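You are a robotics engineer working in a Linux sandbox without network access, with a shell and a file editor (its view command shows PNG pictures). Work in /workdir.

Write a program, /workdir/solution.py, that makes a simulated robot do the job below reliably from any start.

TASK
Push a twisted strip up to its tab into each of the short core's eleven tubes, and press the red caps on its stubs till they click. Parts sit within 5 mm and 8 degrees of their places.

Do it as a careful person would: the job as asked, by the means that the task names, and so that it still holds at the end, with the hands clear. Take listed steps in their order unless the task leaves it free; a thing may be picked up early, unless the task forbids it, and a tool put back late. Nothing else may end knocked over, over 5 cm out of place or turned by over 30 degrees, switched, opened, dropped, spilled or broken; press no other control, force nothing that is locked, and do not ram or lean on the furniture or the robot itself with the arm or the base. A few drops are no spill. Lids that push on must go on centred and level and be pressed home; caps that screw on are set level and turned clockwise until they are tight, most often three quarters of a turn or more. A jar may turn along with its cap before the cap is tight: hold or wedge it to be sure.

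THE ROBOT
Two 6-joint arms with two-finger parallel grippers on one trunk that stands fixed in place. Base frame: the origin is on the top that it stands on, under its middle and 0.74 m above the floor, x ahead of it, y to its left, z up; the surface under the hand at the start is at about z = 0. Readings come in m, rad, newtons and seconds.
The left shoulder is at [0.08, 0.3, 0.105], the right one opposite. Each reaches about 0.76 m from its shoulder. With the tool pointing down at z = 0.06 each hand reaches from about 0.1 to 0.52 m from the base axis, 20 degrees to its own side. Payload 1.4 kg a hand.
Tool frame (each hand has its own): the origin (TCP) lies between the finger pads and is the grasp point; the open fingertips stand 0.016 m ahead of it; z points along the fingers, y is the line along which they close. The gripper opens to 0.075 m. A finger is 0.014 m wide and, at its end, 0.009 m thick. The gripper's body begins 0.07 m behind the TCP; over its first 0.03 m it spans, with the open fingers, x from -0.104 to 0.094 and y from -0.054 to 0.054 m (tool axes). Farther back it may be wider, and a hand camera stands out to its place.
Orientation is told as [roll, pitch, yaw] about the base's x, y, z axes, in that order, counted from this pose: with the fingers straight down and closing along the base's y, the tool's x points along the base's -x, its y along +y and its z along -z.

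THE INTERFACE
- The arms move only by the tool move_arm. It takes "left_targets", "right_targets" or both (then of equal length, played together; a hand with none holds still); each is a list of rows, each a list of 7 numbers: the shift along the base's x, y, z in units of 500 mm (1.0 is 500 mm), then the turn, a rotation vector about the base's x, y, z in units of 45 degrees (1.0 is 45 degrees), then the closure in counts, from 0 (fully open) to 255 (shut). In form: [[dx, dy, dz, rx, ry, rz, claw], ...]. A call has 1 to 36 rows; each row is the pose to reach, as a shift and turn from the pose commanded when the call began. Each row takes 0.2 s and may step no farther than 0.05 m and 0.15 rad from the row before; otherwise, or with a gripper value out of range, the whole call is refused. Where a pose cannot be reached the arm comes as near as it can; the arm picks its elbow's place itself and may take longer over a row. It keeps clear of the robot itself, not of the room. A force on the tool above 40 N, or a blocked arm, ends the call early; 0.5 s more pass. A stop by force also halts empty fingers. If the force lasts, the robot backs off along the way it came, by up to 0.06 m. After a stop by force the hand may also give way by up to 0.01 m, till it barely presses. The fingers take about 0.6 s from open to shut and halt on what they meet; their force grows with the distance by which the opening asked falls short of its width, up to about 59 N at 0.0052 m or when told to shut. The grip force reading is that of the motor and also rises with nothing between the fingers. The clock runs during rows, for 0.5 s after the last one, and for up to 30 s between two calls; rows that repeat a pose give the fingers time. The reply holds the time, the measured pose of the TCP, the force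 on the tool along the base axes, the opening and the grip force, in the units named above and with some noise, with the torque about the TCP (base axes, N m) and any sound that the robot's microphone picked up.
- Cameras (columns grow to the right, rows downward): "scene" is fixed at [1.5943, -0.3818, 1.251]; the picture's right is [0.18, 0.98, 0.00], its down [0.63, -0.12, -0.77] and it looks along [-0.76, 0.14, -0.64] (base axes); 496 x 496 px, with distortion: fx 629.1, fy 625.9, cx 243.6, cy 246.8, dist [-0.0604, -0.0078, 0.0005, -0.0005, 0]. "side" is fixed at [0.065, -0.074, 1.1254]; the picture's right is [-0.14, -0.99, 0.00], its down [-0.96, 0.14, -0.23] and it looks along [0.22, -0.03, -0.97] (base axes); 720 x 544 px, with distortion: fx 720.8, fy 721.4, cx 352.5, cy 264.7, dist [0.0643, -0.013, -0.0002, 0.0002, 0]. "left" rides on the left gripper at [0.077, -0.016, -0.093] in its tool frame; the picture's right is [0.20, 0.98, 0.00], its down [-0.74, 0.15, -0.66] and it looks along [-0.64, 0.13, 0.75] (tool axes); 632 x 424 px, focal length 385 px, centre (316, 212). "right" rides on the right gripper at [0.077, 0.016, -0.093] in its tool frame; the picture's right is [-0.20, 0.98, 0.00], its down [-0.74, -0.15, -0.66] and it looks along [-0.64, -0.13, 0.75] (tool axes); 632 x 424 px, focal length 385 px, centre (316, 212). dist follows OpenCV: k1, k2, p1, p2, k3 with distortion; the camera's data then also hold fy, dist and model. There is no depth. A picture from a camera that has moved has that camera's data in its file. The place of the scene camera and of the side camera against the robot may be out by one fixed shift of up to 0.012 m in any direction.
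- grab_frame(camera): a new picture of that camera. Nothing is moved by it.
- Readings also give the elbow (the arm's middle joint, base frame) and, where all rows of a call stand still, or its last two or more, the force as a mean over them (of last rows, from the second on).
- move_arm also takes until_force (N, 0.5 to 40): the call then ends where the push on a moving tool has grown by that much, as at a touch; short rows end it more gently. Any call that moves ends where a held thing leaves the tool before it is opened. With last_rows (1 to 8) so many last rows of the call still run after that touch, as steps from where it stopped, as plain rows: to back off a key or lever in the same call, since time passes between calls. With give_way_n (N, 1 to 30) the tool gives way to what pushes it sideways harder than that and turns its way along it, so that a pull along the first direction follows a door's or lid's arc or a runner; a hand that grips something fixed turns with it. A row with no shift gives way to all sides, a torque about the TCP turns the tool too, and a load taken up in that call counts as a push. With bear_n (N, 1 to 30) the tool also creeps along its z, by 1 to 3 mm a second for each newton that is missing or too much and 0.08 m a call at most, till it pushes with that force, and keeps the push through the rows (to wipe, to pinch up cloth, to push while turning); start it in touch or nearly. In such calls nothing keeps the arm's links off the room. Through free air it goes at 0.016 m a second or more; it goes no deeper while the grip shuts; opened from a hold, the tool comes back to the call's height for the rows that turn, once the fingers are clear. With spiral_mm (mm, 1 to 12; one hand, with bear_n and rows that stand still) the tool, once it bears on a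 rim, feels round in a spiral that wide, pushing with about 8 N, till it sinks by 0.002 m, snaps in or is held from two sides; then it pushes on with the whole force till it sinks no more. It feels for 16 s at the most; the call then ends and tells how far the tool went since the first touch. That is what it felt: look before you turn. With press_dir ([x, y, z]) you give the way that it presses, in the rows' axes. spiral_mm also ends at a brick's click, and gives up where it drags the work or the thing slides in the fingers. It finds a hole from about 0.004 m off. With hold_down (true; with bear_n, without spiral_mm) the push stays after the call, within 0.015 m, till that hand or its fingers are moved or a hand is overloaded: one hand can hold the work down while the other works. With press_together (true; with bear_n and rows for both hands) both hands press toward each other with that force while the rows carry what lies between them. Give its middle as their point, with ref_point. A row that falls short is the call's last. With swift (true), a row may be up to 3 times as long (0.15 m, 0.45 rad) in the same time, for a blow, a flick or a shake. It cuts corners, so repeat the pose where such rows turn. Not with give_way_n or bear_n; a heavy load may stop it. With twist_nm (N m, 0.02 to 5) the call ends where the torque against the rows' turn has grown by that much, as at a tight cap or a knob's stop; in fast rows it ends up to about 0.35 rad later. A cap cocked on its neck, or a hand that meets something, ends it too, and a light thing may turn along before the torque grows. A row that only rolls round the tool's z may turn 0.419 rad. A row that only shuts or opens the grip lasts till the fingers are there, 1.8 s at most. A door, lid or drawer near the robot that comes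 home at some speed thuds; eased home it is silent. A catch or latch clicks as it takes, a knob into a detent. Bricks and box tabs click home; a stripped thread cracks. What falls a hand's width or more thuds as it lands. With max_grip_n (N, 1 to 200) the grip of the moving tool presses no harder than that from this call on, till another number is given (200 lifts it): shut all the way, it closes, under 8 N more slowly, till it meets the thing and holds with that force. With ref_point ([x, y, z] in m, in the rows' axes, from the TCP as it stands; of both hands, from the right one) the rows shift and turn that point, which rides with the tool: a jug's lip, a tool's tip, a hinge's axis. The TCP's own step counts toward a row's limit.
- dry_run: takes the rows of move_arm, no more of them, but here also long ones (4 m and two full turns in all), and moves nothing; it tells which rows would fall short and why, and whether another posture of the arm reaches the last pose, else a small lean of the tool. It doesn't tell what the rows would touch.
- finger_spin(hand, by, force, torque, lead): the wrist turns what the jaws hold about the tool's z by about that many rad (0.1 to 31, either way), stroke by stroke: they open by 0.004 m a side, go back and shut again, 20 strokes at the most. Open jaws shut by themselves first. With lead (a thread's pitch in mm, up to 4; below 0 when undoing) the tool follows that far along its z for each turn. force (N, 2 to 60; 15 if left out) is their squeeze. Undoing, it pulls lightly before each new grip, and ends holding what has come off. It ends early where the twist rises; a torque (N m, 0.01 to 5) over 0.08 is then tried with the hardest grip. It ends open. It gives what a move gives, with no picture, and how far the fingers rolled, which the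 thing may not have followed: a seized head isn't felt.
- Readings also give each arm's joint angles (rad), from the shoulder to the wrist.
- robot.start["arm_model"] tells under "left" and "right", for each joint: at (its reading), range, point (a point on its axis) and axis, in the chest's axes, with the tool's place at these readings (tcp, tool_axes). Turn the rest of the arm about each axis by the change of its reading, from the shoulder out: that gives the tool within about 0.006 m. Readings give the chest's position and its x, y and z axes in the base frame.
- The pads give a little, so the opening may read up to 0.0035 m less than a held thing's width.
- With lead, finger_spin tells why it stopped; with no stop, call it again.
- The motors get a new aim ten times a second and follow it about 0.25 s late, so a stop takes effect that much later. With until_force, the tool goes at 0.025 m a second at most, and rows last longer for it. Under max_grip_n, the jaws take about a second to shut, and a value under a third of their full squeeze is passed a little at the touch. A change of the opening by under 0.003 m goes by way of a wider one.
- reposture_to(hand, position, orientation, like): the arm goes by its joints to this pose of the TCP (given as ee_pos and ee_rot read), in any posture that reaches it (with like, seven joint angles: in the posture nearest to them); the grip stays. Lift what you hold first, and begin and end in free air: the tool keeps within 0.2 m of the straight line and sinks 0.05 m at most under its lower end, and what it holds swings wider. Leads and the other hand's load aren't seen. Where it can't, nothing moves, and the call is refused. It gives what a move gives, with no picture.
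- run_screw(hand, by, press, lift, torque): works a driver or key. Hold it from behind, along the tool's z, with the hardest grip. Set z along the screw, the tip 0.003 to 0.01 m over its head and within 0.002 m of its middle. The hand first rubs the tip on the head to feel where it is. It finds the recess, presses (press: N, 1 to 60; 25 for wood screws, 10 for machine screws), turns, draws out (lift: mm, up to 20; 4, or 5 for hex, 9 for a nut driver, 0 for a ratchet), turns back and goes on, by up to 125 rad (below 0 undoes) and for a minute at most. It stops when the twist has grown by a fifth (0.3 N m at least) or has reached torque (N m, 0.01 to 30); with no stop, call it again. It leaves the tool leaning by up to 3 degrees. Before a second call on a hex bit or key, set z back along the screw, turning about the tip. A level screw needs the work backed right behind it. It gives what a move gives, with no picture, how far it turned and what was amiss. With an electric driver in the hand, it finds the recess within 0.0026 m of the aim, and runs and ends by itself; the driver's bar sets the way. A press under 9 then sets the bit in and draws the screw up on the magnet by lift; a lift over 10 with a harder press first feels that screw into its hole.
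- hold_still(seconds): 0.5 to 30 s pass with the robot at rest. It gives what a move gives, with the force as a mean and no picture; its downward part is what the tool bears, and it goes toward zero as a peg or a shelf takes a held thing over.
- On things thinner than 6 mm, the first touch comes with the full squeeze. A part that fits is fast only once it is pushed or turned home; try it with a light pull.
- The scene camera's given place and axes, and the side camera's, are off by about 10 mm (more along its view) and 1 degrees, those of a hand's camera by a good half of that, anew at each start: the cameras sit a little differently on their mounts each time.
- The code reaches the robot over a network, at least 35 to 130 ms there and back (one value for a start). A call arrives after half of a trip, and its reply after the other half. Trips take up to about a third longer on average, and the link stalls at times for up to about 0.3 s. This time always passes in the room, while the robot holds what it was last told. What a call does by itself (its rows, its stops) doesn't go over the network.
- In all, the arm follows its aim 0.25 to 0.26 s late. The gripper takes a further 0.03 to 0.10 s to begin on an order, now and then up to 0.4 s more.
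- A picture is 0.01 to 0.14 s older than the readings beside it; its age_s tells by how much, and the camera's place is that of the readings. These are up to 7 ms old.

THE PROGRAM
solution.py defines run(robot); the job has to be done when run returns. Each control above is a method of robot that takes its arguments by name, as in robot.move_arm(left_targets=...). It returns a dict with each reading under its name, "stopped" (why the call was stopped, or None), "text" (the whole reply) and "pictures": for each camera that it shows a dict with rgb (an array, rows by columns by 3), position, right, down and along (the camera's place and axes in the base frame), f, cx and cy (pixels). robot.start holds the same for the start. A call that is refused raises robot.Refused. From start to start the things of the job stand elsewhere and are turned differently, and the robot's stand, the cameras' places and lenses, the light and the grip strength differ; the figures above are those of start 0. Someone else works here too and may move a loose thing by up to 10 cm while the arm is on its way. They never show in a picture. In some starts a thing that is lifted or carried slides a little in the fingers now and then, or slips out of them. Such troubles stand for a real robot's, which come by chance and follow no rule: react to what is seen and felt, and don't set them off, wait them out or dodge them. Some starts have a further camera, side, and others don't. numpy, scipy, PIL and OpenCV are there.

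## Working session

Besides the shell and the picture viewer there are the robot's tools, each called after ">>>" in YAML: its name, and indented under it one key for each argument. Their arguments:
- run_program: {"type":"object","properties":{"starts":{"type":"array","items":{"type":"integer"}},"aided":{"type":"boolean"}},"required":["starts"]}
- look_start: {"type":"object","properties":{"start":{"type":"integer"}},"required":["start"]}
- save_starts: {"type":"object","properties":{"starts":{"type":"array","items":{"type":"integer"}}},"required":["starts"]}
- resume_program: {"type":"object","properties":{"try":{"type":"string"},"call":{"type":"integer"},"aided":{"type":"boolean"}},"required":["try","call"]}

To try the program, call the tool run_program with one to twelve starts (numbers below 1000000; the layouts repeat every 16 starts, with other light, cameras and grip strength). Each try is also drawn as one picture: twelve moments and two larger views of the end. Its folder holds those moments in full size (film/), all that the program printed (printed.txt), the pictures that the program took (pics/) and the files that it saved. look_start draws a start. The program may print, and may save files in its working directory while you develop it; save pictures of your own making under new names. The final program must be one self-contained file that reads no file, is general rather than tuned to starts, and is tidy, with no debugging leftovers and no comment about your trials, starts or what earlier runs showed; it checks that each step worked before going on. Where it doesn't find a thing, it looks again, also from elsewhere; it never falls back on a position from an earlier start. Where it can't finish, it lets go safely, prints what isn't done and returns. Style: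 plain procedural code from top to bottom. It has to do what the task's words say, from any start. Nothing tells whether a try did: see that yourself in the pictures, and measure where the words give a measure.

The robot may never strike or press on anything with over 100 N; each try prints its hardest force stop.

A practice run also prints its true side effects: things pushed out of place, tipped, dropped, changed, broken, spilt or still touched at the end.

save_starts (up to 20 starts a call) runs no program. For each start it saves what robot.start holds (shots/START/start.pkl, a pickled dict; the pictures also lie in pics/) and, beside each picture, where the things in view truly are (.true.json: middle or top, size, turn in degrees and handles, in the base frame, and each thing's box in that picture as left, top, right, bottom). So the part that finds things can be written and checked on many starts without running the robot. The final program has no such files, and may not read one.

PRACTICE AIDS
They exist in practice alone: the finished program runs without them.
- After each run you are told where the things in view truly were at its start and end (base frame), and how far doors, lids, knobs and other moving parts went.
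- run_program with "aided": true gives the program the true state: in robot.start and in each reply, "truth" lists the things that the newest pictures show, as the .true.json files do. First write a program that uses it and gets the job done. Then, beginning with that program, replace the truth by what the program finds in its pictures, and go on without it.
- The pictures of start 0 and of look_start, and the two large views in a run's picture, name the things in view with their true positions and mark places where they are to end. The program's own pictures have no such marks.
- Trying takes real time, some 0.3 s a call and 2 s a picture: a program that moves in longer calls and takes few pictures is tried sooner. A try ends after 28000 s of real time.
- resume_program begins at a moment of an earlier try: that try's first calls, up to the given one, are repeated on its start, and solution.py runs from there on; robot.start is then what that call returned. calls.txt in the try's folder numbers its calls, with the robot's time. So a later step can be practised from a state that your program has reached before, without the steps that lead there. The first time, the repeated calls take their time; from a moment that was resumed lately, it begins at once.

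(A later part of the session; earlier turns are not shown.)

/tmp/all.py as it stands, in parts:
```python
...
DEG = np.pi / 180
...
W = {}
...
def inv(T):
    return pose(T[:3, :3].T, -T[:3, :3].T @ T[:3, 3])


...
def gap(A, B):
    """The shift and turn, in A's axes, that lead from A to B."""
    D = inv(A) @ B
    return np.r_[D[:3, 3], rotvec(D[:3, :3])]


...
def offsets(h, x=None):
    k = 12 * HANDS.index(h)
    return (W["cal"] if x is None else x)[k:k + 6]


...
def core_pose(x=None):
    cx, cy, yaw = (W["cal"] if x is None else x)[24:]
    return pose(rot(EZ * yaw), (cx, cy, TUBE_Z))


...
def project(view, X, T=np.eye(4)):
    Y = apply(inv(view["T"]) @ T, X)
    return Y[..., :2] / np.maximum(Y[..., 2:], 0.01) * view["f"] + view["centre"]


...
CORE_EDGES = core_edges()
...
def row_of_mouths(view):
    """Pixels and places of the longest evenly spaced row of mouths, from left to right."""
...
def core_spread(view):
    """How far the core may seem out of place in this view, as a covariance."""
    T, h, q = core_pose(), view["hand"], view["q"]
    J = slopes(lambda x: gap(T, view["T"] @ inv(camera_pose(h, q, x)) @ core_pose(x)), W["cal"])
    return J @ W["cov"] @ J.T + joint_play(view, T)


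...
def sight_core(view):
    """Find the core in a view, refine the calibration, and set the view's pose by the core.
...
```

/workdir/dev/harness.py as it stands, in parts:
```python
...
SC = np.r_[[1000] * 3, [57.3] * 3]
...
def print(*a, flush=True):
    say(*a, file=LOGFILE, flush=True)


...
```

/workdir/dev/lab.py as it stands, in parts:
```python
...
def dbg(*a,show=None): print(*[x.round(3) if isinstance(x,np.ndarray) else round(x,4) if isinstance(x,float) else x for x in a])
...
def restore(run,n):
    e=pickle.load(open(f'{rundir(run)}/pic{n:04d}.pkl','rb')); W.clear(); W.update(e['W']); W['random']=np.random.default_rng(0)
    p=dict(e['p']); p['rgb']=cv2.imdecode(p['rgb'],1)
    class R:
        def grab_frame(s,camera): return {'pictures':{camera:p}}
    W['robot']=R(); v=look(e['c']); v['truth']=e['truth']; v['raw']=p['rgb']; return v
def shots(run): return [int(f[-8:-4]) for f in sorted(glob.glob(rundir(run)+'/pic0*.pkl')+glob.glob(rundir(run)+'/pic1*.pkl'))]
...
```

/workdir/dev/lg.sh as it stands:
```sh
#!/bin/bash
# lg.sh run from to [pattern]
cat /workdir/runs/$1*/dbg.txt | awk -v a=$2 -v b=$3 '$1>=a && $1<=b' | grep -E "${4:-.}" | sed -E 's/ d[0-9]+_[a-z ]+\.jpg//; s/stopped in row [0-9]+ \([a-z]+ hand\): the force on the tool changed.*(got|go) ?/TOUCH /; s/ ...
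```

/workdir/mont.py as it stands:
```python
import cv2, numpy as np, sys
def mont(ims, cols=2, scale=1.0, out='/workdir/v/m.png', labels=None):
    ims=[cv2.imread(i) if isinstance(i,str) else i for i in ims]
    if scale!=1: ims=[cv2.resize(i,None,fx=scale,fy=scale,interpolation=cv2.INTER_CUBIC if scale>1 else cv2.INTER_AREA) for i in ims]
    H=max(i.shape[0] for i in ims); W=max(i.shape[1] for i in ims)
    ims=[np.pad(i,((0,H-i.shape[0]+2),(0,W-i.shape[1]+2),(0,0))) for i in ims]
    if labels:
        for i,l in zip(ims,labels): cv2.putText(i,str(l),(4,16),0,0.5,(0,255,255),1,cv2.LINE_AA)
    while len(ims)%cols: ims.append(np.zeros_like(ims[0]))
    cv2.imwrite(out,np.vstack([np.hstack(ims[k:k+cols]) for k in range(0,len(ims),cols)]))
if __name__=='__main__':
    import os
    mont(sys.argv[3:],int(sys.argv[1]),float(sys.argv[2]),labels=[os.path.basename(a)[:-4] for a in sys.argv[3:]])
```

```bash
cd /workdir/dev; W=260 ./lg.sh 047_start190 0 62 | cut -c1-260 | head -70; cat p2_see.py
```

```text
1 empty {'left': (0.0001, 44.9), 'right': (0.0, 45.0)} 
19 found [0.387,-0.054,-0.034] [-2.0,5.4,-11.7,6.1,-1.7,1.9] 
32 found [0.366,-0.04,-0.055] [-5.3,-1.2,3.2,0.2,-1.0,-1.6] 
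57   strip [0.339,-0.376,0.03] -4.183 4.563 231 True 
57   strip [0.389,-0.423,0.011] 9.722 45.2 250 True 
57   strip [0.344,-0.342,0.02] -4.063 1.619 221 False 
57   strip [0.169,-0.205,0.01] -157.3 -49.71 249 True 
57   strip [0.307,-0.1,0.014] 38.3 0.6894 180 False 
57   strip [0.246,0.292,0.0] -93.53 -74.47 207 False 
57   strip [0.358,0.263,0.035] -3.395 2.164 235 True 
57   strip [0.208,0.067,0.009] -120.1 60.03 229 False 
57   strip [0.299,0.463,0.009] 77.81 57.06 237 True 
57   strip [0.371,0.331,0.024] 176.3 -67.13 212 True 
57   strip [0.376,0.366,0.021] 175.4 -61.06 210 True 
57   cap [0.293,-0.064,0.01] True 
57   cap [0.29,-0.005,0.01] True 
57 sim 162.0 real 408 cpu 67
58 chose 10 right [0.307,-0.1,0.014] 38.3 0.6894 False 
60 close True 178.5 [0.308,-0.11,0.011] 39.65 -2.415
60 plan -0.0002682 (-0.063, 0, 15, 1, 0.005, 0.015, -2) False 


# ---------------------------------------------------------------- pictures

def make_view(h, picture, opening):
    q = ik(h, given_pose(picture) @ inv(W["mount"][h]))
    rgb = cv2.GaussianBlur(picture["rgb"].astype(np.float32), (0, 0), 0.7)
    view = {"hand": h, "q": q, "T": camera_pose(h, q), "rgb": rgb, "grey": rgb.mean(2),
            "f": picture["f"], "centre": np.array([picture["cx"], picture["cy"]])}
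    hidden = np.ones(rgb.shape[:2], np.uint8)
    hidden[1:-1, 1:-1] = 0
    for part in hand_parts(opening):
        cover(view, hidden, apply(fk(h, q + offsets(h)), part))
    view["free"] = 1 - cv2.dilate(hidden, np.ones((7, 7))).astype(np.float32)
    add_colours(view)
    return view


def hand_parts(opening):
    """The fingers and their rail as convex pieces, each given by its corners in the tool frame."""
    parts = [np.array(list(itertools.product((-0.098, 0.010), (-0.053, 0.053), (-0.068, -0.096))))]
    for side in (1, -1):
        for pair in zip(FINGER, FINGER[1:]):
            parts.append(np.array([(x, side * (opening / 2 + y), z) for z, back, thick in pair
                                   for x in (back, 0.008) for y in (0, thick)]))
    return parts


def cover(view, mask, corners):
    """Paint a convex body into a mask."""
    if apply(inv(view["T"]), corners)[:, 2].min() > 0.005:
        cv2.fillConvexPoly(mask, cv2.convexHull(np.round(project(view, corners)).astype(np.int32)), 1)


def project(view, X, T=np.eye(4)):
    Y = apply(inv(view["T"]) @ T, X)
    return Y[..., :2] / np.maximum(Y[..., 2:], 0.01) * view["f"] + view["centre"]


def on_plane(view, uv, z):
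    """Where the rays through pixels meet the level plane at height z."""
    uv = np.asarray(uv, float)
    rays = np.concatenate([(uv - view["centre"]) / view["f"], np.ones(uv.shape[:-1] + (1,))], -1)
    rays = rays @ view["T"][:3, :3].T
    return view["T"][:3, 3] + rays * (z - view["T"][2, 3]) / np.minimum(rays[..., 2:], -1e-3)


def sample(image, uv):
    """Values between pixels; zero outside the picture."""
    flat = np.clip(uv, -9, 9999).reshape(-1, 2).astype(np.float32)
    rows = np.resize(flat, (len(flat) // 1024 + 1, 1024, 2))
    values = cv2.remap(image, rows, None, cv2.INTER_LINEAR).reshape((-1,) + image.shape[2:])
    return values[:len(flat)].reshape(uv.shape[:-1] + image.shape[2:])


def edge_normals(view, T, X, along, outward):
    """Pixels of edge points, and the normals there that point to the side of `outward`."""
    uv = project(view, X, T)
    n = unit(project(view, X + 1e-4 * along, T) - uv)[:, ::-1] * (1, -1)
    return uv, n * np.sign(np.sum(n * (project(view, X + 1e-4 * outward, T) - uv), 1))[:, None]


def find_edges(image, uv, n, reach):
    """How far along each normal the image rises most steeply, and by how much a pixel."""
    s = np.arange(-reach - 0.5, reach + 0.6, 0.25)
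    values = sample(image, uv[:, None] + s[:, None] * n[:, None])
    rise, s = values[:, 4:] - values[:, :-4], s[2:-2]
    if rise.ndim == 3:
        rise = np.linalg.norm(rise, axis=2)
    best = np.argmax(rise * np.exp(-0.5 * (s / reach) ** 2), 1)
    strength = rise[np.arange(len(best)), best]
    weight = np.clip(rise - 0.5 * strength[:, None], 0, None) * (abs(s - s[best, None]) < 1.6) + 1e-9
    return weight @ s / weight.sum(1), strength


def edge_slopes(view, T, X, n):
    """How edge points move along their normals, in pixels, as T is nudged."""
    C = inv(view["T"]) @ T
    Y = apply(C, X)
    pull = np.c_[n, -np.sum(n * Y[:, :2], 1) / Y[:, 2]] * view["f"] / Y[:, 2:] @ C[:3, :3]
    return np.c_[pull, np.cross(X, pull)]


def fit_outline(views, T, measure, cov, reaches, prior=None):
    """Fit a pose to edges. measure(view, T, reach) gives points, normals, misses and weights.

    A seventh unknown is the swelling of outlines by blur. Returns the pose, what the pictures
    alone tell about it (an information matrix) and the share of edge points that agree.
    """
    prior = T if prior is None else prior
    stiffness = np.zeros((7, 7))
    stiffness[:6, :6], stiffness[6, 6] = np.linalg.inv(cov), 1 / 0.3 ** 2
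    swell, info, agree = 0.0, np.zeros((7, 7)), 0.0
    for reach in reaches:
        found = [(view,) + measure(view, T, reach) for view in views]
        J = np.vstack([np.c_[edge_slopes(v, T, X, n), np.ones(len(X))] for v, X, n, _, _ in found])
        miss = np.concatenate([f[3] for f in found]) - swell
        trust = np.concatenate([f[4] for f in found])
        x = np.zeros(7)
        for scale in (0.5, 0.3, 0.2):
            weight = trust / (1 + ((miss - J @ x) / (0.2 + scale * reach)) ** 2) ** 2
            info = J.T @ (J * weight[:, None])
            pull = J.T @ (weight * miss) - stiffness @ np.r_[gap(prior, T), swell]
            x = np.linalg.solve(info + stiffness, pull)
        agree = np.sum((abs(miss - J @ x) < 0.8) & (trust > 0)) / max(len(miss), 20)
        T, swell = nudge(T, x), swell + x[6]
    info = info[:6, :6] - np.outer(info[:6, 6], info[6, :6]) / (info[6, 6] + stiffness[6, 6])
    return T, info, agree


# ---------------------------------------------------------------- the core

def core_edges():
    """Points on the mouths, round the label and along the dark seams in the yellow bands.

    For each: its place, its direction, the way to the bright side, and whether that is the yellow side.
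    """
    a = np.arange(28) * 2 * np.pi / 28
    ring = np.tile(np.c_[0 * a, np.cos(a), np.sin(a)], (TUBES, 1))
    edges = [np.c_[np.repeat(MOUTHS, 28, 0) + TUBE_RADIUS * ring, np.cross(EX, ring), ring, np.zeros(len(ring))]]
    x0, x1, y0, y1, z = LABEL
    corners = [(x0, y0), (x1, y0), (x1, y1), (x0, y1)]
    lines = [(p, q, 0.0025, 0) for p, q in zip(corners, corners[1:] + corners[:1])]
    for x, side in itertools.product(SEAMS, (1, -1)):
        lines.append(((x + 0.0023 * side, side * SEAM_END), (x + 0.0023 * side, -side * SEAM_END), 0.009, 1))
        lines.append((*[(x + 0.0075 + d * side, side * SEAM_END) for d in (0.004, -0.004)], 0.002, 1))
    for p, q, step, yellow in lines:
        p, d = np.r_[p, z], np.r_[np.subtract(q, p), 0]
        for s in np.linspace(0.06, 0.94, int(np.linalg.norm(d) / step)):
            edges.append(np.r_[p + s * d, unit(d), np.cross(EZ, unit(d)), yellow])
    return np.split(np.vstack(edges), (3, 6, 9), 1)


CORE_EDGES = core_edges()


def core_outline(view, T):
    """The core's edge points that nothing hides, with their pixels, normals and kind."""
    X, along, bright, yellow = CORE_EDGES
    uv, n = edge_normals(view, T, X, along, bright)
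    tabs = np.zeros(view["grey"].shape, np.uint8)
    for mouth in MOUTHS[W["filled"]]:
        cover(view, tabs, apply(T, mouth + list(itertools.product((-0.023, 0), (-0.003, 0.003), (-0.014, 0.012)))))
    use = (sample(view["free"], uv) > 0.99) & (sample(tabs, uv) == 0)
    use &= (X[:, 0] > 0) | (unit(apply(inv(T), view["T"][:3, 3]) - X)[:, 0] < -0.2)
    return X[use], uv[use], n[use], yellow[use, 0] > 0


def measure_core(view, T, reach):
    X, uv, n, yellow = core_outline(view, T)
    miss, strength = np.where(yellow, find_edges(view["yellow"], uv, n, reach), find_edges(view["grey"], uv, n, reach))
    return X, n, miss, np.clip(strength / 2 - 0.7, 0, 1) * np.where(yellow, 0.4, 1)


def slid_onto_core(view, T):
    """The core's pose, turned about the eye to where its edges fit the picture best."""
    _, uv, n, yellow = core_outline(view, T)
    shifts = np.array(list(itertools.product(np.arange(-21, 22, 1.5), repeat=2)))
    spots = uv + shifts[:, None]
    rises = [sample(view[kind], spots + 1.5 * n) - sample(view[kind], spots - 1.5 * n) for kind in ("yellow", "grey")]
    score = np.sqrt(np.clip(np.where(yellow, *rises), 0, 25)).sum(1)
    u, v = shifts[np.argmax(score * np.exp(-0.5 * np.sum(shifts ** 2, 1) / 60 ** 2))] / view["f"]
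    return nudge(view["T"], (0, 0, 0, -v, u, 0)) @ inv(view["T"]) @ T


def dark_ovals(view):
    """Middle and longer axis, in pixels, of all that looks like a tube's mouth."""
    ovals = []
    for level in np.geomspace(130, 10, 26):
        outlines = cv2.findContours((view["grey"] < level).astype(np.uint8), cv2.RETR_LIST,
                                    cv2.CHAIN_APPROX_NONE)[0]
        for c in outlines:
            if not 20 < len(c) < 300 or cv2.contourArea(c, True) > -35:
                continue
            middle, (a, b), angle = cv2.fitEllipse(c)
            if not 0 < b < 4 * a or any(np.hypot(*(o[:2] - middle)) < a / 2 for o in ovals):
                continue
            radii = np.hypot(*((c[:, 0] - middle) @ rot(EZ * angle * DEG)[:2, :2] / (a / 2, b / 2)).T)
            if np.std(radii) * a / 2 < 0.5 + 0.01 * a and abs(radii.mean() - 1) < 0.03:
                ovals.append(np.array([*middle, b]))
    return np.array(ovals).reshape(-1, 3)


def row_of_mouths(view):
    """Pixels and places of the longest evenly spaced row of mouths, from left to right."""
    ovals = dark_ovals(view)
    X = on_plane(view, ovals[:, :2], TUBE_Z)
    size = ovals[:, 2] * apply(inv(view["T"]), X)[:, 2] / view["f"]
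    keep = (size > 0.013) & (size < 0.034)
    uv, X, best = ovals[keep, :2], X[keep], []
    for i, j in itertools.permutations(range(len(X)), 2):
        d = X[j] - X[i]
        if abs(np.linalg.norm(d) - TUBE_PITCH) > 0.01 or d[1] > -abs(d[0]):
            continue
        row = [i, j]
        while len(row) <= TUBES:
            off = np.linalg.norm(X - (2 * X[row[-1]] - X[row[-2]]), axis=1)
            if off.min() > 0.005:
                break
            row.append(off.argmin())
        best = max(best, row, key=len)
    return uv[best], X[best]


def core_spread(view):
    """How far the core may seem out of place in this view, as a covariance."""
    T, h, q = core_pose(), view["hand"], view["q"]
    J = slopes(lambda x: gap(T, view["T"] @ inv(camera_pose(h, q, x)) @ core_pose(x)), W["cal"])
    return J @ W["cov"] @ J.T + joint_play(view, T)


def match_mouths(view):
    """The core's pose as the mouths' middles give it, or None if too few of them show."""
    uv, X = row_of_mouths(view)
    if len(uv) < 5:
        return None
    T, cov = core_pose(), core_spread(view)
    place = 5 - apply(inv(T), X)[:, 1] / TUBE_PITCH - np.arange(len(X))
    first = int(np.clip(round(place.mean()), 0, max(TUBES - len(uv), 0)))
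    if len(uv) > TUBES or len(uv) < TUBES and cov[1, 1] > TUBE_PITCH ** 2:
        return None
    mouths, x = MOUTHS[first:first + len(uv)], np.zeros(6)
    for _ in range(6):
        J = slopes(lambda d: project(view, mouths, nudge(T, d)).ravel(), x)
        miss = (uv - project(view, mouths, nudge(T, x))).ravel() + J @ x
        x = np.linalg.solve(J.T @ J + np.linalg.inv(cov), J.T @ miss)
    return nudge(T, x)


def sight_core(view):
    """Find the core in a view, refine the calibration, and set the view's pose by the core.

    The fit must be clearly better than those that lie whole tubes to the side of it.
    """
    def fits(guesses):
        found = [fit_outline([view], T, measure_core, cov, (5, 4, 3, 2, 1.5, 1.5), core_pose()) for T in guesses]
        return sorted(found, key=lambda fit: -fit[2])

    cov = 4 * core_spread(view)
    best = fits(T for T in (core_pose(), slid_onto_core(view, core_pose()), match_mouths(view)) if T is not None)[0]
    asides = [best[0] @ pose(p=k * TUBE_PITCH * EY) for k in (-2, -1, 1, 2)]
    rivals = fits(T for T in asides if abs(gap(core_pose(), T)[1]) < 3 * cov[1, 1] ** 0.5 + 0.008)
    (T, info, agree), *rivals = sorted([best] + rivals, key=lambda fit: -fit[2])
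    noise = np.linalg.inv(info + np.eye(6)) + np.diag([0.0002] * 3 + [0.002] * 3) ** 2
    W["dbg"] = np.array([agree] + [f[2] for f in rivals]), np.sqrt(np.diag(noise)) * SC  #DBG
    needed = max(0.62, rivals[0][2] + 0.04) if rivals else 0.45
    if agree < needed or np.trace(noise[:3, :3]) > 0.004 ** 2:
        return False
    h, q, seen = view["hand"], view["q"], inv(view["T"]) @ T
    learn(lambda x: gap(core_pose(x), camera_pose(h, q, x) @ seen), noise + joint_play(view, T))
    view["T"] = core_pose() @ inv(seen)
    return True
```

```bash
cd /workdir/dev; cat lab.py; ls ../runs/047_start190 | grep -E "^pic00[0-3]" | tr '\n' ' '; grep -E "^[0-9] |^[12][0-9] |^3[0-3] " ../runs/047_start190/calls.txt | tr '\n' ';' | cut -c1-900
```

```text
import sys,pickle,glob,os,time; sys.path.insert(0,'/workdir'); sys.path.insert(0,'/workdir/dev')
from mont import mont
src=''.join(open(f).read() for f in sorted(glob.glob('/workdir/dev/p[0-9]*_*.py')))
exec(compile(src,'/tmp/all.py','exec')); open('/tmp/all.py','w').write(src)
np.set_printoptions(precision=3,suppress=True,linewidth=200); SC=np.r_[[1000]*3,[57.3]*3]
def dbg(*a,show=None): print(*[x.round(3) if isinstance(x,np.ndarray) else round(x,4) if isinstance(x,float) else x for x in a])
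def rundir(run): return glob.glob(f'/workdir/runs/{run}*')[0]
def restore(run,n):
    e=pickle.load(open(f'{rundir(run)}/pic{n:04d}.pkl','rb')); W.clear(); W.update(e['W']); W['random']=np.random.default_rng(0)
    p=dict(e['p']); p['rgb']=cv2.imdecode(p['rgb'],1)
    class R:
        def grab_frame(s,camera): return {'pictures':{camera:p}}
    W['robot']=R(); v=look(e['c']); v['truth']=e['truth']; v['raw']=p['rgb']; return v
def shots(run): return [int(f[-8:-4]) for f in sorted(glob.glob(rundir(run)+'/pic0*.pkl')+glob.glob(rundir(run)+'/pic1*.pkl'))]
def crop(v,X,r=70,s=4,Ts=(),gamma=0.7,img=None,pts=None):
    c=project(v,np.array(X,float)); M=np.array([[s,0,s*(r-c[0])],[0,s,s*(r-c[1])]])
    src=v['raw'][:,:,::-1] if img is None else np.dstack([np.clip(img,0,255)]*3)
    im=cv2.warpAffine((255*(src/255)**gamma).astype(np.uint8),M,(2*r*s,2*r*s),flags=cv2.INTER_CUBIC)
    for T in Ts:
        T,me=T if isinstance(T,tuple) else (T,measure_strip)
        P,n,miss,w=me(v,T,1.5)
        for u,m,k in zip(project(v,P,T)@M[:,:2].T+M[:,2],miss,w): cv2.circle(im,tuple(np.round(u*8).astype(int).tolist()),9,(0,0,255) if k<0.3 or abs(m)>1 else (0,255,255),-1,cv2.LINE_AA,3)
    if pts is not None:
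        for u in project(v,pts)@M[:,:2].T+M[:,2]: cv2.circle(im,tuple(np.round(u*8).astype(int).tolist()),9,(255,255,0),-1,cv2.LINE_AA,3)
    return im
def load(run,n):
    W.clear(); W.update(pickle.load(open(f'{rundir(run)}/state{n:04d}.pkl','rb'))); W['random']=np.random.default_rng(0)
pic0005.pkl pic0007.pkl pic0009.pkl pic0011.pkl pic0013.pkl pic0015.pkl pic0017.pkl pic0019.pkl pic0021.pkl pic0024.pkl pic0026.pkl pic0028.pkl pic0030.pkl pic0032.pkl pic0034.pkl pic0036.pkl pic0038.pkl 1 1.8 s move_arm;2 4.2 s move_arm;3 6.6 s move_arm;4 8.8 s move_arm;5 8.9 s grab_frame;6 14.3 s move_arm;7 14.3 s grab_frame;8 22.7 s move_arm;9 22.7 s grab_frame;10 25.7 s move_arm;11 25.8 s grab_frame;12 30.8 s move_arm;13 30.8 s grab_frame;14 33.0 s move_arm;15 33.1 s grab_frame;16 35.2 s move_arm;17 35.3 s grab_frame;18 40.1 s move_arm;19 40.1 s grab_frame;20 42.9 s move_arm;21 43.0 s grab_frame;22 47.1 s move_arm;23 49.5 s move_arm;24 49.5 s grab_frame;25 55.1 s move_arm;26 55.1 s grab_frame;27 63.1 s move_arm;28 63.1 s grab_frame;29 68.6 s move_arm;30 68.6 s grab_frame;31 73.3 s move_arm;32 73.4 s grab_frame;33 78.9 s move_arm;
```

```bash
cd /workdir/dev; cat > /tmp/t1.py <<'EOF'
exec(open('/workdir/dev/lab.py').read())
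run='047_start190'; ims=[]
for n in (5,7,9,11,13,15,17,19,21,24,26,28):
    v=restore(run,n); c0=W['cal'].copy(); T0=v['T'].copy(); sp=core_spread(v); cp=core_pose()
    row=len(row_of_mouths(v)[0]); ok=sight_core(v)
    d=gap(cp, T0@inv(v['T'])@core_pose())
    print(n,v['hand'],ok,'row',row,W['dbg'][0],'inn',d*SC,'maha',round(float(d@np.linalg.solve(sp+np.diag((W['dbg'][1]/SC)**2),d)),1),'core',W['cal'][24:],'off',offsets(v['hand'])/DEG)
    im=v['raw'][:,:,::-1].copy()
    for u in project(v,CORE_EDGES[0],core_pose()): cv2.circle(im,tuple(np.round(u).astype(int).tolist()),1,(0,255,0) if ok else (0,0,255),-1)
    cv2.imwrite(f'/workdir/v/a{n:02d}.png',im); ims.append(f'/workdir/v/a{n:02d}.png')
os.system('python /workdir/mont.py 3 0.9 '+' '.join(ims[:9]))
EOF
python /tmp/t1.py
```

```text
5 left True row 7 [0.733 0.602 0.542 0.539 0.483] inn [26.95  39.085  1.33   0.151  0.3   -1.379] maha 0.3 core [ 0.359 -0.063 -0.027] off [ 0.001  0.047  0.115 -0.36   0.04   0.167]
7 left True row 8 [0.963 0.873 0.805 0.727 0.634] inn [-0.507 55.768 -4.21   0.44  -0.013  0.015] maha 139.5 core [ 0.371 -0.061 -0.104] off [-0.216  2.658 -2.427 -1.006  3.774  4.224]
9 left False row 10 [0.51  0.396] inn [ 0. -0. -0.  0.  0. -0.] maha 0.0 core [ 0.371 -0.061 -0.104] off [-0.216  2.658 -2.427 -1.006  3.774  4.224]
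11 left True row 11 [0.934 0.842 0.735] inn [-32.466  43.838 -21.698   0.53   -1.146  -2.018] maha 790.0 core [ 0.424 -0.064  0.035] off [  0.414   6.564 -16.806   9.418  -2.038   0.191]
13 left False row 11 [0.695 0.667] inn [ 0. -0. -0.  0.  0.  0.] maha 0.0 core [ 0.424 -0.064  0.035] off [  0.414   6.564 -16.806   9.418  -2.038   0.191]
15 left True row 10 [0.768 0.693 0.585] inn [  5.322  30.783 -12.196  -1.036  -0.103  -0.497] maha 267.2 core [ 0.393 -0.056 -0.015] off [ -1.564   5.668 -12.724   6.839  -2.131   1.504]
17 left True row 11 [0.737 0.665 0.619] inn [ 6.002 16.061  1.82  -0.082  0.2   -0.454] maha 97.5 core [ 0.388 -0.052 -0.021] off [ -1.819   6.189 -11.672   5.494  -2.312   1.531]
19 left True row 10 [0.781 0.555] inn [10.708 10.919 -7.825  0.407  0.426 -0.194] maha 103.7 core [ 0.387 -0.054 -0.034] off [ -2.      5.378 -11.684   6.124  -1.73    1.902]
21 right True row 6 [0.884 0.782 0.685 0.61  0.543] inn [-26.321  52.455   7.758   0.941  -2.673   2.688] maha 93.6 core [ 0.38  -0.054 -0.044] off [-3.348  1.957 -0.151  0.943  0.493 -1.097]
24 right True row 6 [0.914 0.779 0.749 0.626] inn [-19.282  12.07   11.358  -1.145  -0.979   0.712] maha 86.4 core [ 0.384 -0.047 -0.028] off [-5.919  2.143 -1.877  1.501  0.636 -3.55 ]
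26 right True row 11 [0.924 0.745] inn [ 7.723 12.269  9.091 -4.275  0.676 -3.353] maha 212.6 core [ 0.367 -0.049 -0.061] off [-6.42  -1.868  4.75  -1.392 -1.097 -2.372]
28 right True row 10 [0.891] inn [ 0.305  6.991  0.146  0.156 -1.477 -0.781] maha 53.9 core [ 0.367 -0.046 -0.058] off [-6.462 -1.307  4.22  -1.094 -1.613 -2.359]
```

View /workdir/v/m.png

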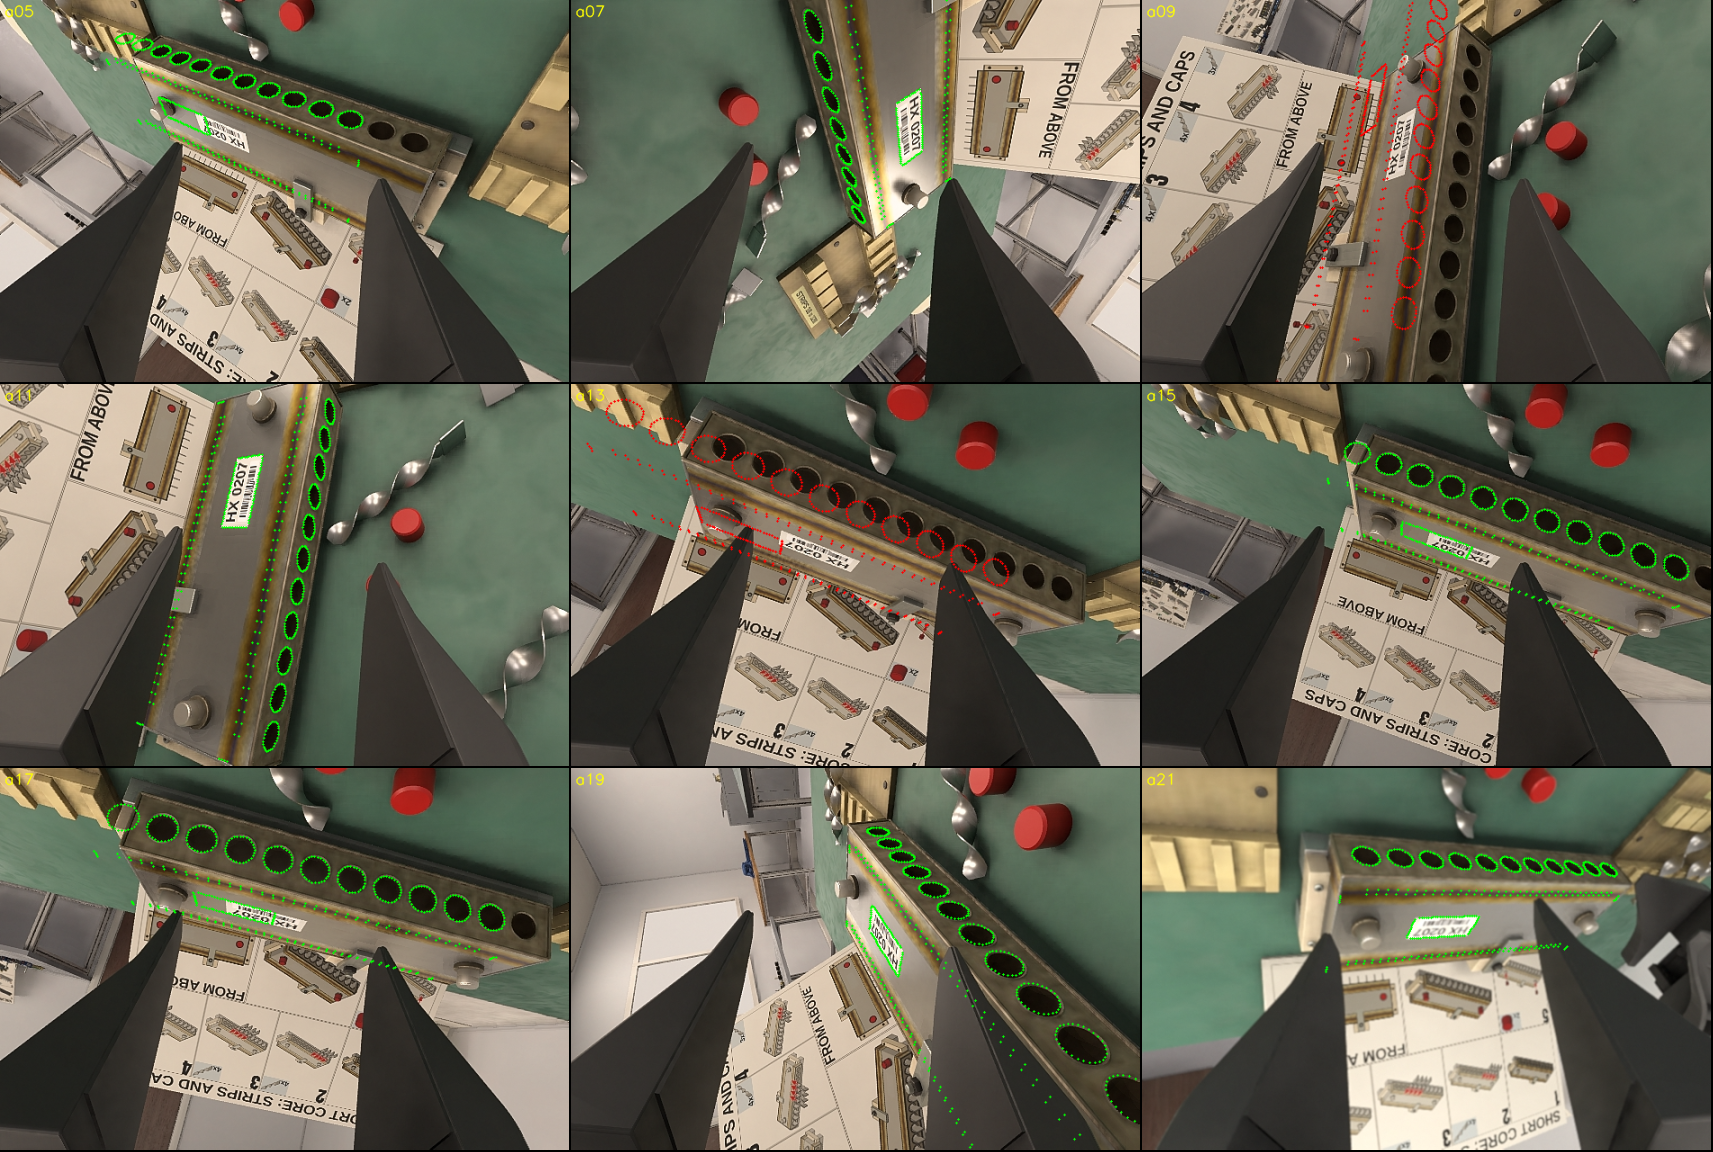

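```bash
cd /workdir/dev; cat > /tmp/t2.py <<'EOF'
exec(open('/workdir/dev/lab.py').read())
for d in sorted(glob.glob('/workdir/runs/04[3-7]_start*'))[int(sys.argv[1])::2]:
    run=d.split('/')[-1]
    L=[l for l in open(d+'/dbg.txt') if ' found ' in l]
    if len(L)<2: continue
    last=int(L[1].split()[0]); out=[]
    for n in [s for s in shots(run) if s<=last]:
        try: v=restore(run,n)
        except Exception as e: break
        T0=v['T'].copy(); sp=core_spread(v); cp=core_pose(); ok=sight_core(v)
        dd=gap(cp, T0@inv(v['T'])@core_pose()); m=float(dd@np.linalg.solve(sp+np.diag((W['dbg'][1]/SC)**2),dd))
        out.append(f"{W['dbg'][0][0]:.2f}/{m:.0f}" if ok else f"({W['dbg'][0][0]:.2f})")
    if not out: continue
    arm=np.r_[np.array([0.7, 1.2, 1.0, 1.5, 1.6, 1.6]) * DEG, 0.004, 0.004, 0.008, [0.5 * DEG] * 3]
    z=W['cal'][:24]/np.r_[arm,arm]
    print(run[4:],' '.join(out),'| z %.1f chi %.0f'%(abs(z).max(),z@z),flush=True)
EOF
(python /tmp/t2.py 0 > /tmp/o0.txt 2>&1 &); python /tmp/t2.py 1 > /tmp/o1.txt 2>&1; sleep 10; cat /tmp/o0.txt /tmp/o1.txt | cut -c6-170
```

```text
113 (0.42) 0.93/1 0.95/4 0.95/2 0.94/2 0.96/3 0.96/1 0.96/4 0.94/3 0.95/4 0.99/5 0.97/2 0.99/1 | z 2.0 chi 15
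117 (0.39) 0.95/2 0.94/2 0.96/5 0.97/3 0.93/2 0.94/0 0.95/8 0.97/3 0.95/4 0.94/4 0.95/0 0.95/2 | z 2.1 chi 17
145 0.87/3 0.87/8 0.91/1 0.89/3 0.81/2 0.93/0 0.96/9 0.99/7 0.99/3 0.98/1 0.93/3 0.98/1 | z 2.2 chi 18
148 0.96/3 0.91/3 0.97/1 0.98/1 0.96/1 0.97/1 0.93/2 0.96/2 0.95/1 0.95/0 0.92/4 0.95/1 | z 1.6 chi 9
151 0.87/2 0.91/4 0.88/5 0.93/2 0.89/2 0.89/1 0.94/5 0.97/7 0.99/8 0.97/3 0.97/3 0.96/3 | z 1.6 chi 17
153 (0.30) 0.97/3 0.96/1 0.90/1 0.97/2 0.92/1 0.96/2 0.98/4 0.97/8 0.97/3 0.96/2 0.96/3 0.98/2 | z 1.0 chi 11
157 0.86/0 (0.81) (0.80) 0.94/3 0.89/6 0.96/3 0.95/2 0.93/4 0.94/3 0.97/2 0.98/4 0.97/1 0.93/1 0.97/1 | z 1.4 chi 11
163 0.93/1 0.89/4 0.95/2 0.95/2 0.97/1 0.91/1 0.97/2 0.98/2 0.99/8 0.97/4 0.92/2 0.97/3 | z 1.2 chi 12
177 0.94/4 0.91/11 0.94/3 0.92/4 0.94/3 0.97/2 0.95/9 0.98/7 0.99/4 0.98/4 0.98/2 0.99/2 | z 2.0 chi 24
180 0.93/2 0.94/6 0.96/1 0.96/0 0.94/1 0.96/1 0.95/6 0.96/2 0.97/1 0.94/2 0.98/2 0.99/2 | z 2.2 chi 15
183 0.89/1 0.91/9 0.92/5 0.97/1 0.92/3 0.95/2 0.95/6 0.97/10 0.98/5 0.99/5 0.97/4 0.95/4 | z 2.1 chi 20
185 (0.25) 0.94/7 0.93/3 0.90/1 0.96/4 0.98/2 0.96/1 0.94/4 0.94/5 0.97/3 0.97/1 0.97/2 0.96/3 | z 1.2 chi 11
188 0.89/2 0.86/6 0.91/2 0.88/5 0.92/4 0.90/5 0.93/2 0.96/9 0.97/7 0.96/4 0.90/11 0.97/5 | z 2.0 chi 14
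190 0.73/0 0.96/139 (0.51) 0.93/790 (0.69) 0.77/267 0.74/98 0.78/104 0.88/94 0.91/86 0.92/213 0.89/54 0.91/83 0.88/37 | z 7.6 chi 237
115 0.93/2 0.96/4 0.94/2 0.96/1 0.97/1 0.96/1 0.92/4 0.97/3 0.95/2 0.92/1 0.90/1 0.94/1 | z 1.2 chi 14
118 (0.26) (0.19) (0.17) 0.97/8 0.97/14 0.94/8 0.94/0 0.93/2 0.96/5 (0.40) 0.95/10 0.96/8 0.95/1 0.91/3 0.97/2 0.96/2 | z 3.9 chi 41
147 0.90/2 0.91/9 0.93/8 0.94/1 0.96/1 0.95/2 0.88/4 0.89/4 0.94/6 0.93/2 0.95/5 0.97/7 | z 1.7 chi 24
149 (0.37) 0.92/2 0.90/3 0.89/4 0.96/2 0.95/0 0.95/2 0.95/7 0.90/3 0.90/2 0.96/2 0.94/4 0.98/1 | z 2.2 chi 15
152 (0.67) (0.84) 0.91/1 0.98/3 0.96/7 0.96/3 0.95/1 0.97/0 0.93/2 0.94/5 0.99/4 0.97/2 0.97/3 0.92/1 | z 1.3 chi 11
154 (0.63) 0.91/1 0.90/1 0.92/2 0.87/4 0.93/2 0.76/1 0.90/4 0.93/4 0.94/5 0.93/4 0.92/3 0.97/4 | z 2.2 chi 15
159 0.93/8 (0.90) 0.90/5 0.94/2 0.97/1 0.95/1 0.85/2 0.89/6 0.91/1 0.89/1 0.90/2 0.93/1 0.93/2 | z 2.3 chi 19
165 (0.36) 0.94/3 0.92/3 0.93/5 0.98/3 0.96/2 0.97/1 0.90/7 0.95/2 0.90/4 0.94/2 0.93/3 0.90/3 | z 2.1 chi 18
179 0.93/0 0.93/3 0.95/2 0.96/1 0.96/0 0.92/1 0.94/4 0.96/5 0.98/7 0.96/4 0.92/2 0.97/3 | z 1.4 chi 12
181 (0.53) 0.96/3 0.99/13 0.97/2 0.97/1 0.95/2 0.95/1 0.91/7 0.93/5 0.90/3 0.94/3 0.92/7 0.96/1 | z 1.9 chi 24
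184 (0.37) 0.98/2 0.91/2 0.98/2 0.84/6 0.89/2 0.79/2 0.91/3 0.91/2 0.95/1 0.97/3 0.97/0 0.97/2 | z 1.8 chi 9
186 (0.49) 0.93/2 0.95/4 0.95/3 0.92/3 0.96/2 0.93/1 0.96/4 0.95/7 0.97/2 0.98/2 0.97/4 0.98/9 | z 2.2 chi 19
189 0.86/1 (0.77) (0.80) 0.91/4 0.88/4 0.85/4 0.75/3 0.91/2 0.97/3 0.96/2 0.98/2 0.98/2 0.98/1 0.98/3 | z 1.7 chi 11
191 0.91/12 0.87/4 0.91/1 0.95/1 0.95/2 0.95/1 0.95/7 0.96/3 0.95/1 0.97/3 0.95/1 0.95/2 | z 2.1 chi 20
```

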